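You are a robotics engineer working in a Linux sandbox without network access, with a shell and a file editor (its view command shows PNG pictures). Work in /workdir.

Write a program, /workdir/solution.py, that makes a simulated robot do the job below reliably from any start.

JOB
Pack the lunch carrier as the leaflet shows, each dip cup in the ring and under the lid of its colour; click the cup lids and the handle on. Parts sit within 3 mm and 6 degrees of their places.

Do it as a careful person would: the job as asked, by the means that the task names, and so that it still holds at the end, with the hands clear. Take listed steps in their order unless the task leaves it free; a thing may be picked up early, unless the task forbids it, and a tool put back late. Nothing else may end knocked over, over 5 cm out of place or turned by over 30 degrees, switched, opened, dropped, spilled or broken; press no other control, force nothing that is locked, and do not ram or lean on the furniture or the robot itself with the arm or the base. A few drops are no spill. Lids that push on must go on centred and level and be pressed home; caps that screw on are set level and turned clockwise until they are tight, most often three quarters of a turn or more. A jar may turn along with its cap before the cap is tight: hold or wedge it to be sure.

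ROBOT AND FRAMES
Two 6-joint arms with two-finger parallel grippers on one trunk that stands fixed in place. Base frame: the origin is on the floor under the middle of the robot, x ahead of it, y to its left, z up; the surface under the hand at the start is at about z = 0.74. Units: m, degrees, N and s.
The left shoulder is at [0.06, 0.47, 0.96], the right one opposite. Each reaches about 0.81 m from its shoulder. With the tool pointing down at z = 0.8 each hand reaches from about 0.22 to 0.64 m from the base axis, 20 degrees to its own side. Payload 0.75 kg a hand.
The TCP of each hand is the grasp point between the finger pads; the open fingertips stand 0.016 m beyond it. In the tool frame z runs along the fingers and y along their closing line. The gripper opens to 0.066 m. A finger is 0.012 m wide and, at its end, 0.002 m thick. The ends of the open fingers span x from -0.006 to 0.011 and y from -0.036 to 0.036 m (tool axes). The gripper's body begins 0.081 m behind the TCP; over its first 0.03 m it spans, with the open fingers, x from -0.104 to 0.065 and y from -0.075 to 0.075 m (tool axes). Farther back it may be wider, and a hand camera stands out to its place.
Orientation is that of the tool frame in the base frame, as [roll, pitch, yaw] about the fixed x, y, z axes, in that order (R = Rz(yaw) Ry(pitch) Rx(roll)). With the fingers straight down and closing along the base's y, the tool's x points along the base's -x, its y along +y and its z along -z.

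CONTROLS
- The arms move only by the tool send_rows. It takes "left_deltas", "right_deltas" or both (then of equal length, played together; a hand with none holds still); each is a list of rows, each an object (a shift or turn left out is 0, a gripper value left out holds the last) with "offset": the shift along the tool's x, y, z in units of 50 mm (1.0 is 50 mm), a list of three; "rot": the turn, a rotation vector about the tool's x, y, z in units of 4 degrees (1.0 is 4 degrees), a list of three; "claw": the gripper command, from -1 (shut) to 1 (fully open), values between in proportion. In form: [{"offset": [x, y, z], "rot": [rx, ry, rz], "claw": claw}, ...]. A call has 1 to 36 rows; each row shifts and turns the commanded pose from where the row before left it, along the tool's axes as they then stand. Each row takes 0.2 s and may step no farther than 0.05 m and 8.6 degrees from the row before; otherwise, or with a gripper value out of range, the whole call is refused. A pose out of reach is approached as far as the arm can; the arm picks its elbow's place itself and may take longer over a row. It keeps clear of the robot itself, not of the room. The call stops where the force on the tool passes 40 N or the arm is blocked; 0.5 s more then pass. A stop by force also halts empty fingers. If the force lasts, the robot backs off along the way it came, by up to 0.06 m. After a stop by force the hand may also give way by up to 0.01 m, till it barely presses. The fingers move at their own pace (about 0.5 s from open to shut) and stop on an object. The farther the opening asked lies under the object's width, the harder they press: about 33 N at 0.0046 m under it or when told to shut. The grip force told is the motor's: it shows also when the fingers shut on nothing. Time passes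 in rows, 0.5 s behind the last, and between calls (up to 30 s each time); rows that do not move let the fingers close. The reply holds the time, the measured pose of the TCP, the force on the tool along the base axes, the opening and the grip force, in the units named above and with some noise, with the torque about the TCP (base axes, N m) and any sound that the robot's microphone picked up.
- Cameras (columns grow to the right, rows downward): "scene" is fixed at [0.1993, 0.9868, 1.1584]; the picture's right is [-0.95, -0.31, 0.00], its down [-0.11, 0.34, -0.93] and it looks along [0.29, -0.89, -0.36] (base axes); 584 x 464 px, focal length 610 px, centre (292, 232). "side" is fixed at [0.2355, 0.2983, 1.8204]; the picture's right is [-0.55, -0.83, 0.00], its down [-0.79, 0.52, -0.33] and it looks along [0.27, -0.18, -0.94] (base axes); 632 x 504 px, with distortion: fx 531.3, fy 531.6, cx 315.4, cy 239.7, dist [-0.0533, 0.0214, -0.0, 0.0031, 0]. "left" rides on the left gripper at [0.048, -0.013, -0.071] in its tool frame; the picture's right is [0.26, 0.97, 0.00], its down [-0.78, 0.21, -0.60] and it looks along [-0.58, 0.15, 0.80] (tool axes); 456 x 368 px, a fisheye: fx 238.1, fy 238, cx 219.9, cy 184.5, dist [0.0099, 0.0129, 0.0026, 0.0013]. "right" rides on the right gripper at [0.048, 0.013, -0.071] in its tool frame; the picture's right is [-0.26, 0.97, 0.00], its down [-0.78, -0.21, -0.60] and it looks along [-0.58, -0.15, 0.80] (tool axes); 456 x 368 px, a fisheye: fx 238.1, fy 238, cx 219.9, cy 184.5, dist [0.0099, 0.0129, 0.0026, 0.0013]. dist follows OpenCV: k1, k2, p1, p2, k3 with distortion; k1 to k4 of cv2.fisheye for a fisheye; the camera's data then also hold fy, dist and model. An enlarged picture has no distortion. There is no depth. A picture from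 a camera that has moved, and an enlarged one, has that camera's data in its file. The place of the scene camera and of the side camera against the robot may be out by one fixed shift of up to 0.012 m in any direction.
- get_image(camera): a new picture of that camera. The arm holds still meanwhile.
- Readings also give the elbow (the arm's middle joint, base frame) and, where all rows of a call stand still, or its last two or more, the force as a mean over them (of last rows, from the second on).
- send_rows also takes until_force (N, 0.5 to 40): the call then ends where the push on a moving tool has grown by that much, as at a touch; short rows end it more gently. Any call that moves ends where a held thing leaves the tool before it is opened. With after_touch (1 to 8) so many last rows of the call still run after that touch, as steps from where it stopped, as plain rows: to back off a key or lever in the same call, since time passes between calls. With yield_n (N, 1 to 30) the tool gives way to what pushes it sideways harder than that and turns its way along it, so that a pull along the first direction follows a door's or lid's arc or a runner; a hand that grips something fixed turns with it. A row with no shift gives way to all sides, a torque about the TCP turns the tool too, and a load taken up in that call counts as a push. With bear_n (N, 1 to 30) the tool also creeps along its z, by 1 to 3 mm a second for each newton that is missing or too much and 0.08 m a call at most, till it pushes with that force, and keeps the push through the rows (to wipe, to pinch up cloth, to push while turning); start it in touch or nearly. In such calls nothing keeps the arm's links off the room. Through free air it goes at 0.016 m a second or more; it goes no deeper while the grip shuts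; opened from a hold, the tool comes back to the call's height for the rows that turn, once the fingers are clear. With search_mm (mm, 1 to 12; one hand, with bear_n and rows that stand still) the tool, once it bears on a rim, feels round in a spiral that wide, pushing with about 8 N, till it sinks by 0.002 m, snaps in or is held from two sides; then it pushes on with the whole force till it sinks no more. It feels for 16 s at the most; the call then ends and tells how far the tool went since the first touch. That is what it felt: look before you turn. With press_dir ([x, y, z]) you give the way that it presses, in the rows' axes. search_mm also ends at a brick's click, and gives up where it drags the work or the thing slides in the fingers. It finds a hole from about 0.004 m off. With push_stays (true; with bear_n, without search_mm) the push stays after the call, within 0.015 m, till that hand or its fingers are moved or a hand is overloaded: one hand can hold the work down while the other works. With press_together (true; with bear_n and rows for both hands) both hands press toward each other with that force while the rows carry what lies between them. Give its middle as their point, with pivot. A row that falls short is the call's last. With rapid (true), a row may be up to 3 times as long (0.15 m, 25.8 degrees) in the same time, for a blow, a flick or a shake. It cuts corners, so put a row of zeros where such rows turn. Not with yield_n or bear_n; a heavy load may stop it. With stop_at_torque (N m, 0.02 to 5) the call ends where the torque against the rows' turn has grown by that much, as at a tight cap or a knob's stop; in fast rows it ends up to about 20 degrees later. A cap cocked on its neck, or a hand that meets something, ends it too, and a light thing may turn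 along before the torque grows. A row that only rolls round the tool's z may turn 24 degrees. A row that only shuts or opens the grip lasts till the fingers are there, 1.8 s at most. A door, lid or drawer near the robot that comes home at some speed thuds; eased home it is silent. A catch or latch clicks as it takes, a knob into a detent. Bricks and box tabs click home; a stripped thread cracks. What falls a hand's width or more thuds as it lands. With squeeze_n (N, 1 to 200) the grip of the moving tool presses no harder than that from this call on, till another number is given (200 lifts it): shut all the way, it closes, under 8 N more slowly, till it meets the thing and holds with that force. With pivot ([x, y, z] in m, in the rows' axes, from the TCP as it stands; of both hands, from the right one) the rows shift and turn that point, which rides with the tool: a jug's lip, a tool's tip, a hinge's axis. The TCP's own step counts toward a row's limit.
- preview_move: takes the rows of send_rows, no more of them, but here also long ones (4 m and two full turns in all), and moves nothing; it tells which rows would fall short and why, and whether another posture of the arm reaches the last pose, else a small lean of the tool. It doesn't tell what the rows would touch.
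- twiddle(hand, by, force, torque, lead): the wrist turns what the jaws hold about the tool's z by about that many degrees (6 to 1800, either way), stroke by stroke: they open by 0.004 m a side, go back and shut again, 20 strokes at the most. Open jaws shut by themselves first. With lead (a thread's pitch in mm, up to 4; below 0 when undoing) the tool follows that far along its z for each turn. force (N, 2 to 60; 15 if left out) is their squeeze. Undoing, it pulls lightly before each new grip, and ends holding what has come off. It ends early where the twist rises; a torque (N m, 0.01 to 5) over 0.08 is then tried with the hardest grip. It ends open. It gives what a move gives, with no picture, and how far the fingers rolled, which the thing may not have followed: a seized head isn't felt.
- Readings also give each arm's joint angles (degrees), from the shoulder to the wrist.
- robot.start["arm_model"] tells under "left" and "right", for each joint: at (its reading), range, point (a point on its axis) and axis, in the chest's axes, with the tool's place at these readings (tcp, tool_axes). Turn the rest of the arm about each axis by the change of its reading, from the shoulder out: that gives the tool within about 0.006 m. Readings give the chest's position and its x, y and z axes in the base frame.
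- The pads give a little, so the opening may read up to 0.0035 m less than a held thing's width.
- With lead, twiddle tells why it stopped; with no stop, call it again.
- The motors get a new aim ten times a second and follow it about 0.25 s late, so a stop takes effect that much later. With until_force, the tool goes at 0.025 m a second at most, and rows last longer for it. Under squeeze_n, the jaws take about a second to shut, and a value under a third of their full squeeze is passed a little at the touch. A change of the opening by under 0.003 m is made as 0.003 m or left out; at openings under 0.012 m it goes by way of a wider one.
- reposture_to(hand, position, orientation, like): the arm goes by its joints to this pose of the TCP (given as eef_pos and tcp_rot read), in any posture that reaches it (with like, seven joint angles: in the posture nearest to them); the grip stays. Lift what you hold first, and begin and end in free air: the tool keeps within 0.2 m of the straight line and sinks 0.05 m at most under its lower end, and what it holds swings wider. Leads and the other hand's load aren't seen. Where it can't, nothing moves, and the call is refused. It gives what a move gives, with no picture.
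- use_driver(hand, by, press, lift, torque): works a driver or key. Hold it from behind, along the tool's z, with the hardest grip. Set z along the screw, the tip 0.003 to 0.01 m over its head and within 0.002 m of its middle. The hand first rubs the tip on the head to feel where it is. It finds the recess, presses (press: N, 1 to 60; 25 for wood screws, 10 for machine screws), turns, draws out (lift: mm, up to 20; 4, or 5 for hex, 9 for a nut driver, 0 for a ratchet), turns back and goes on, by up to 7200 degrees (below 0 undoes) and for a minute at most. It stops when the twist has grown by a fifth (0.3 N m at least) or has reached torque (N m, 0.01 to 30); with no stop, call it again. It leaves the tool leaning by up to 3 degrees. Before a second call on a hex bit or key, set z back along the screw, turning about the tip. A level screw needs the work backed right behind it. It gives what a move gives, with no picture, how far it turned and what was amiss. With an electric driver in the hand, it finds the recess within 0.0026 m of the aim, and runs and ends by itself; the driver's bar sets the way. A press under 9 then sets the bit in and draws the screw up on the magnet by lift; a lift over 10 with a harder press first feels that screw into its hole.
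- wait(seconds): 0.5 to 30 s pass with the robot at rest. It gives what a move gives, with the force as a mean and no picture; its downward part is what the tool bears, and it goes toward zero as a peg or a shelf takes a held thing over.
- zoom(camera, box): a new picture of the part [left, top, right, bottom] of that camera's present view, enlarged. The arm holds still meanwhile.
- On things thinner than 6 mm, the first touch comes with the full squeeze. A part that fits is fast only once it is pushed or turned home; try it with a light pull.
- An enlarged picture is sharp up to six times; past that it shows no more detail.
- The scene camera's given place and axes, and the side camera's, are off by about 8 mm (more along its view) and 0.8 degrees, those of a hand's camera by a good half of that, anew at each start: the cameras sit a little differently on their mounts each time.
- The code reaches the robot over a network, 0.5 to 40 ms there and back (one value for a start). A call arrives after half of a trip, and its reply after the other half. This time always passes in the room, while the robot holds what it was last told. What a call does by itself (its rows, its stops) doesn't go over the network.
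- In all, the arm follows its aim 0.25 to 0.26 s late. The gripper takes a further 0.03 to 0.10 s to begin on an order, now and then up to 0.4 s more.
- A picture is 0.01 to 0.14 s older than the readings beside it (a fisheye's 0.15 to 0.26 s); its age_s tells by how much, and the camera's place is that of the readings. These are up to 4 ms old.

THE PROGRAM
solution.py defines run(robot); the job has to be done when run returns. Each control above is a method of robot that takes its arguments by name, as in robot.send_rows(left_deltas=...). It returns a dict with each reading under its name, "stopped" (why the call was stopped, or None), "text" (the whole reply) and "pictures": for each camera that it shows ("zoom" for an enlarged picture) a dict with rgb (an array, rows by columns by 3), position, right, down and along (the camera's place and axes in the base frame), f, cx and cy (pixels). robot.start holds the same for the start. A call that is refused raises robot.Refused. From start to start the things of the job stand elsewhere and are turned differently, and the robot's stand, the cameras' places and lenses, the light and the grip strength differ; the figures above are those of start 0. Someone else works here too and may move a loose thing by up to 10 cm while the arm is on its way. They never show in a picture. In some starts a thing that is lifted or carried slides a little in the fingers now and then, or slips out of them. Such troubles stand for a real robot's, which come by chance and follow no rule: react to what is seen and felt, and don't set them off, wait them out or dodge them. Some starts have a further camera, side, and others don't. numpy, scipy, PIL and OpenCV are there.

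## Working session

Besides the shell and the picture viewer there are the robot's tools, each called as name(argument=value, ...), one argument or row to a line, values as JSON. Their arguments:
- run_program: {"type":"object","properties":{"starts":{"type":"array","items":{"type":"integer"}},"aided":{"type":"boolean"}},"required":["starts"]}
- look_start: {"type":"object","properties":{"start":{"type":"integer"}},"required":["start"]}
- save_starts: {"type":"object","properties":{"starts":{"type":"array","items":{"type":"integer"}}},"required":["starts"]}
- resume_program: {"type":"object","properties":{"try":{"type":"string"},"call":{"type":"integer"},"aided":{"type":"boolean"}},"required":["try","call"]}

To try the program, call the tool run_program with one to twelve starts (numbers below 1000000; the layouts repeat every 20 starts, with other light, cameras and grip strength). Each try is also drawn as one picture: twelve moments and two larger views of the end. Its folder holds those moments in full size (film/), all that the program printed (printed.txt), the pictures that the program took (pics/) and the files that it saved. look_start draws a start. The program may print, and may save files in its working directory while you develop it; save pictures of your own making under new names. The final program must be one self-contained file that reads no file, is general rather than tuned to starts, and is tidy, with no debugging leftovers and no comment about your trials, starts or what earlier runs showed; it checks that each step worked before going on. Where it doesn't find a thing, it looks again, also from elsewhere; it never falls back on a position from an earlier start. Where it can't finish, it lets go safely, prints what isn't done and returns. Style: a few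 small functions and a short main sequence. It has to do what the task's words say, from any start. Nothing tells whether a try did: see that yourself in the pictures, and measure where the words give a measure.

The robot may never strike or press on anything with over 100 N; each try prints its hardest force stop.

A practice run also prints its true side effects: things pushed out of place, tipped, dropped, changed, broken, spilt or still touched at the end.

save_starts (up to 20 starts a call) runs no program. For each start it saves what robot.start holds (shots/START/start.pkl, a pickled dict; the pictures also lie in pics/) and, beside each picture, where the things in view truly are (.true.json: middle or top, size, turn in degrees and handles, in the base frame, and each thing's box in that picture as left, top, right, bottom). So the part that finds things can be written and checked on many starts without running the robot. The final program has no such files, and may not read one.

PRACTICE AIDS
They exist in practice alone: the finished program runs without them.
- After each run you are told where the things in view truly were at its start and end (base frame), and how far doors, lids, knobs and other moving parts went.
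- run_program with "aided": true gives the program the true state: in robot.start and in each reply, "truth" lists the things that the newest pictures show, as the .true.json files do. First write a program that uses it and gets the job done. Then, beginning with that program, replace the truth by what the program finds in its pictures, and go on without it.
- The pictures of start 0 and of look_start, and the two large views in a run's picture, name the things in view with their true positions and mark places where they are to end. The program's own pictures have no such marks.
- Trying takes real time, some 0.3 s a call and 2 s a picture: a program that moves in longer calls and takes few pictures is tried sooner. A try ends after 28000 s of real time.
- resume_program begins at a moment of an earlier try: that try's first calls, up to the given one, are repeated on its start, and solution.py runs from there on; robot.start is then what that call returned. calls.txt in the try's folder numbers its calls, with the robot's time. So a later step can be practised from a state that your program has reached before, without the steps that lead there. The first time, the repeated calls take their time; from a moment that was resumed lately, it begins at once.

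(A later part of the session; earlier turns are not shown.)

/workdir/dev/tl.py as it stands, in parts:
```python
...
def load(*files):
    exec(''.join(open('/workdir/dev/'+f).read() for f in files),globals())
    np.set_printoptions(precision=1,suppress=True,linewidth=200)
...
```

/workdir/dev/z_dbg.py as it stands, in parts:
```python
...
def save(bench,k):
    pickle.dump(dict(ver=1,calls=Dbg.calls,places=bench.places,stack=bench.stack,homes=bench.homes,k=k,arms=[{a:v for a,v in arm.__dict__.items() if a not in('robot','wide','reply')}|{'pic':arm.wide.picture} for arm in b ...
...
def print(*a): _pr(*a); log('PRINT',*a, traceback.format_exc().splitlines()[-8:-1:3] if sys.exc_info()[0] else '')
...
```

View /tmp/rings055.png

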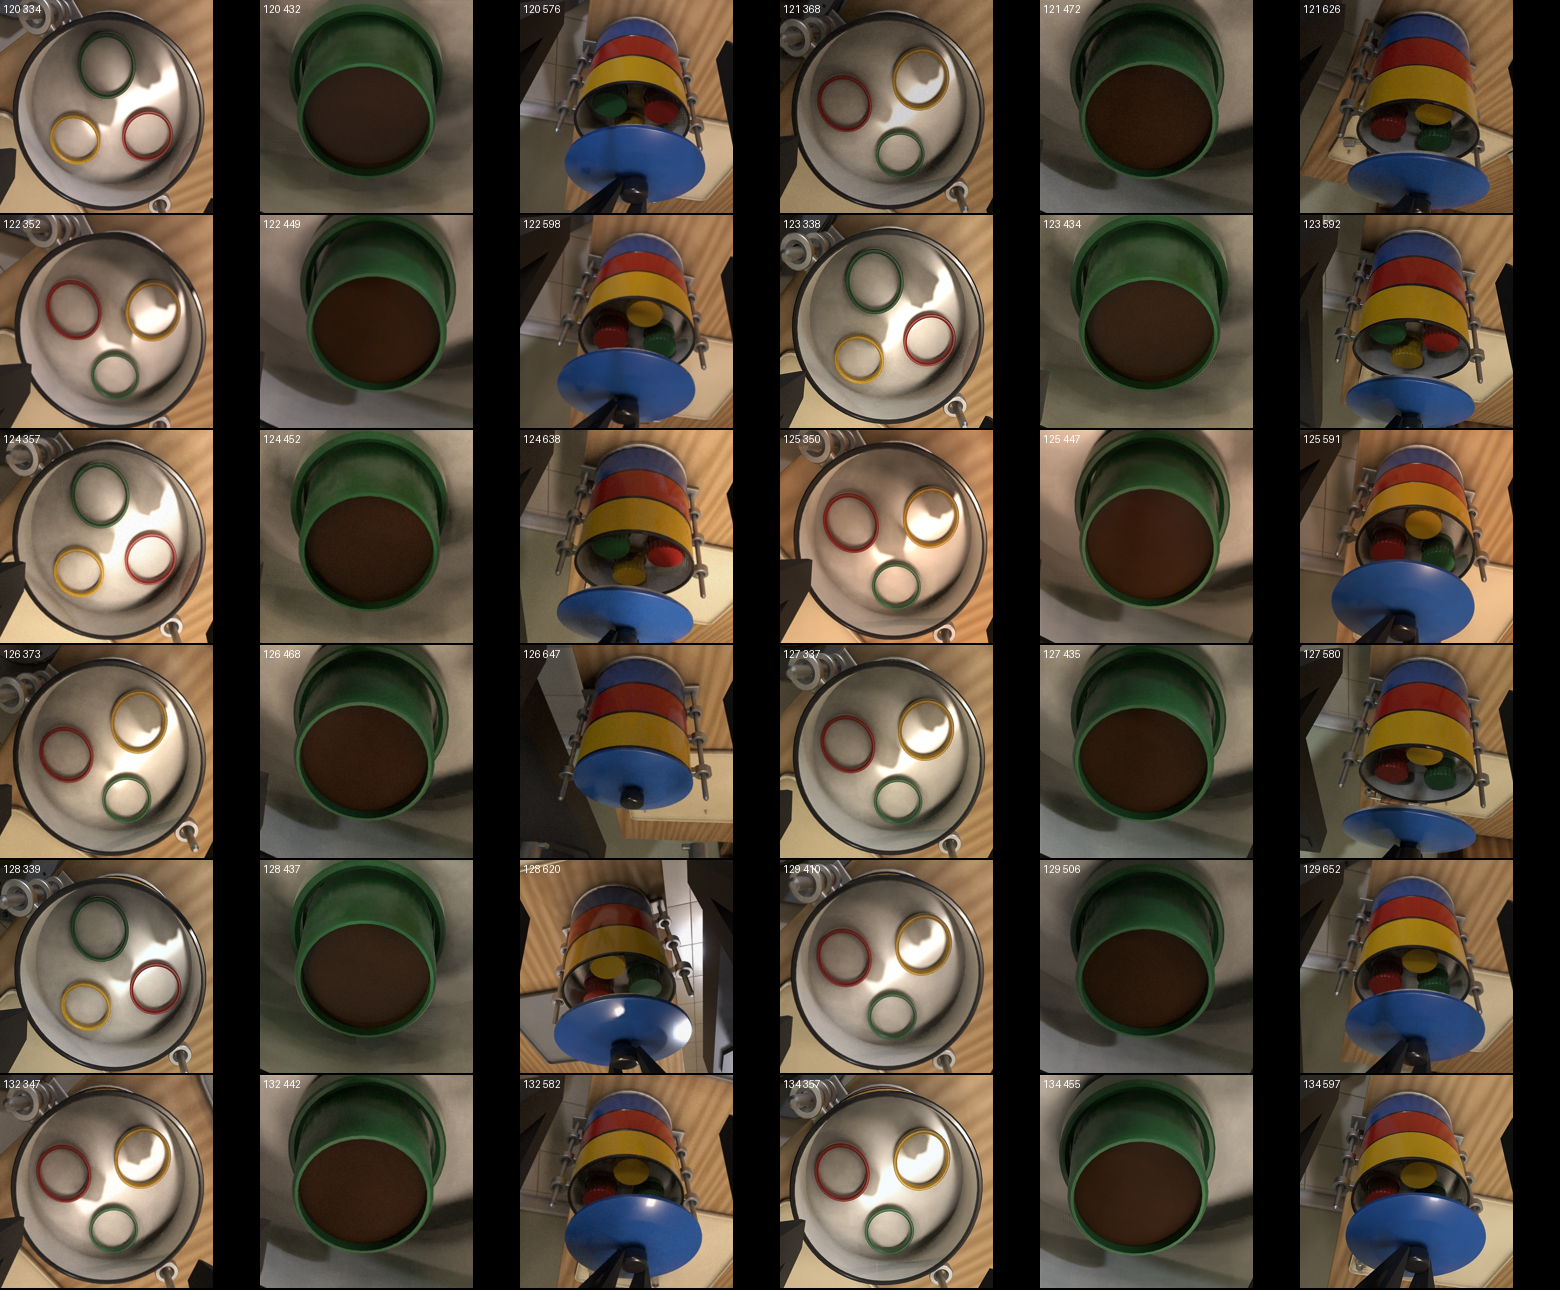

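View /tmp/ends055.png

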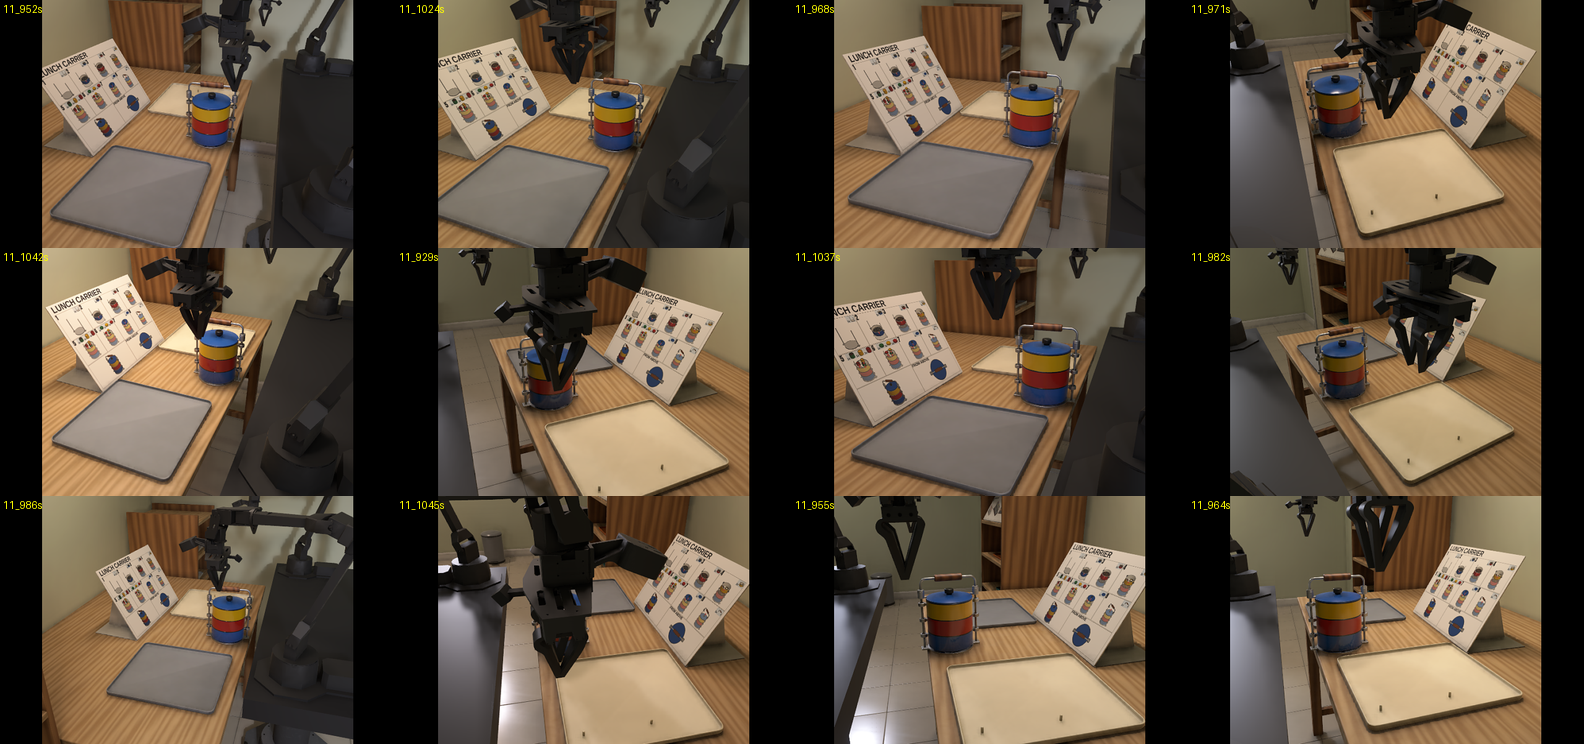

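```bash
cd /workdir; for r in runs/05[23]_start*; do grep -h "confirm<.* lid q" $r/log.txt | tail -1 | sed 's/.*| true//' ; done | awk '{print}' | sed 's/\[ */[/; s/yaw [-0-9.]*//' | awk '{print $3,$4,$5,$6,$7,$8}' | sort | uniq -c
python - <<'E'
import glob,json,numpy as np
from PIL import Image,ImageDraw
W=Image.new('RGB',(4*380,2*380))
def put(f,n,txt):
    im=Image.open(f).convert('RGB'); im.thumbnail((376,376)); ImageDraw.Draw(im).text((3,3),txt,fill=(255,255,255)); W.paste(im,(n%4*380,n//4*380))
for n,s in enumerate((121,123,129)):
    fs=sorted(glob.glob(f'runs/055_start{s}/pics/*zoom.png'))
    # the picture of the carrier taken while the handle hangs over it
    fs=[f for f in fs[-14:]]
    f=[f for f in fs if 0.2<np.linalg.norm(np.array(json.load(open(f[:-3]+'json'))['position'])[2]-0.8)<0.4]
    put(fs[-2],n,f'{s} end')
for n,(r,s) in enumerate((('054',114),('054',114),('054',116),('054',117),('055',128))):
    calls=[l.split() for l in open(f'runs/{r}_start{s}/calls.txt')]
    rep=[int(c[0]) for c in calls if c[3]=='reposture_to'][2:-2]
    print(s,rep)
    k=rep[0] if n!=1 else rep[3]
    z=sum(c[3] in('zoom','get_image') for c in calls[:k])
    fs=sorted(f for f in glob.glob(f'runs/{r}_start{s}/pics/*.png') if not f.split('/')[-1].startswith('000'))
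    put(fs[z-1],3+n,f'{s} before slip {fs[z-1][-12:]}')
W.save('/tmp/close.png')
E
```

```text
     23 897.] tilt 0 foot [0.882, 0.913]
      1 898.] tilt 0 foot [0.882, 0.914]
114 [228, 231, 235, 253, 256, 260, 390, 391]
114 [228, 231, 235, 253, 256, 260, 390, 391]
116 [511, 514, 518]
117 [539, 542, 546]
128 [541, 544, 548]
```

View /tmp/close.png

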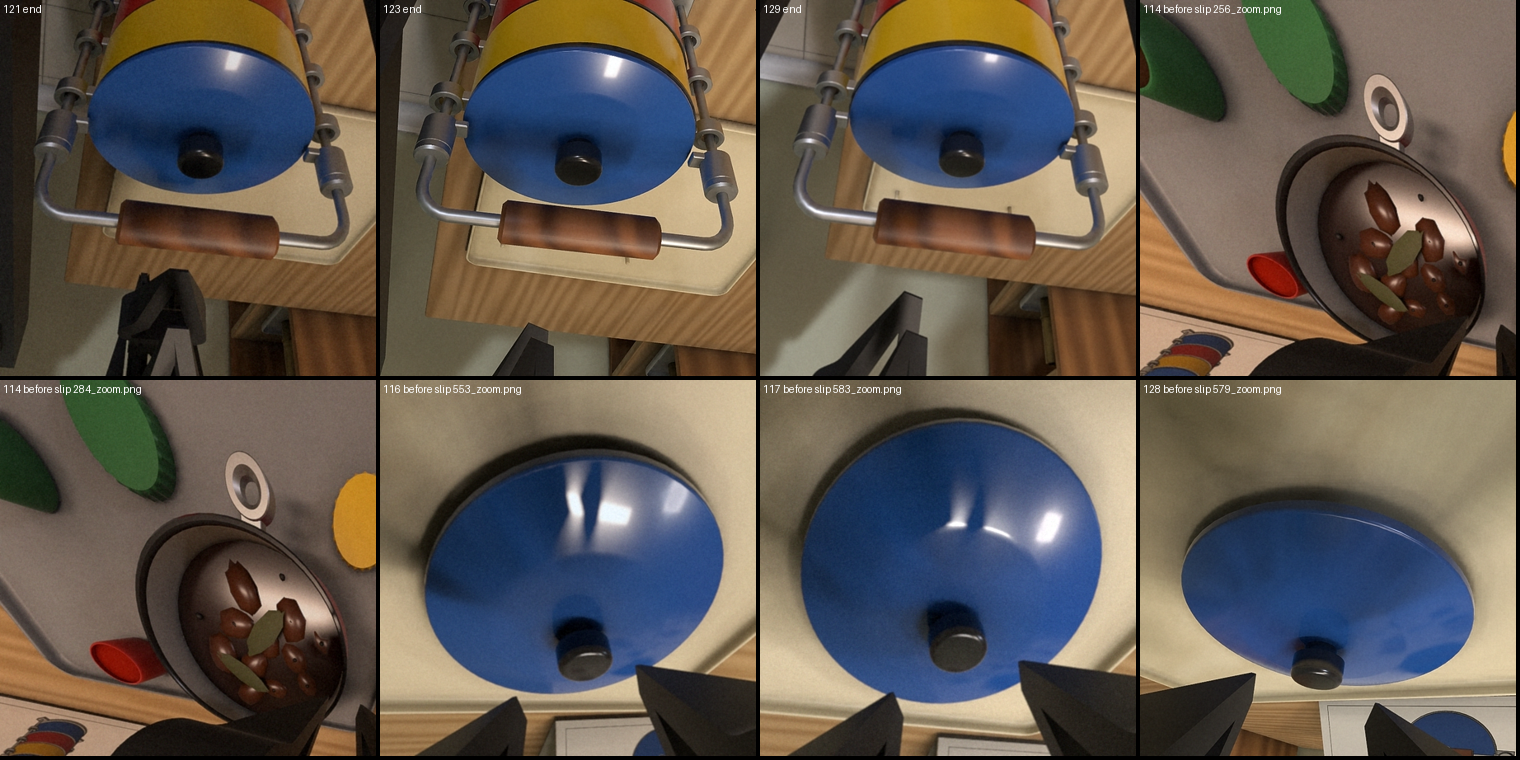

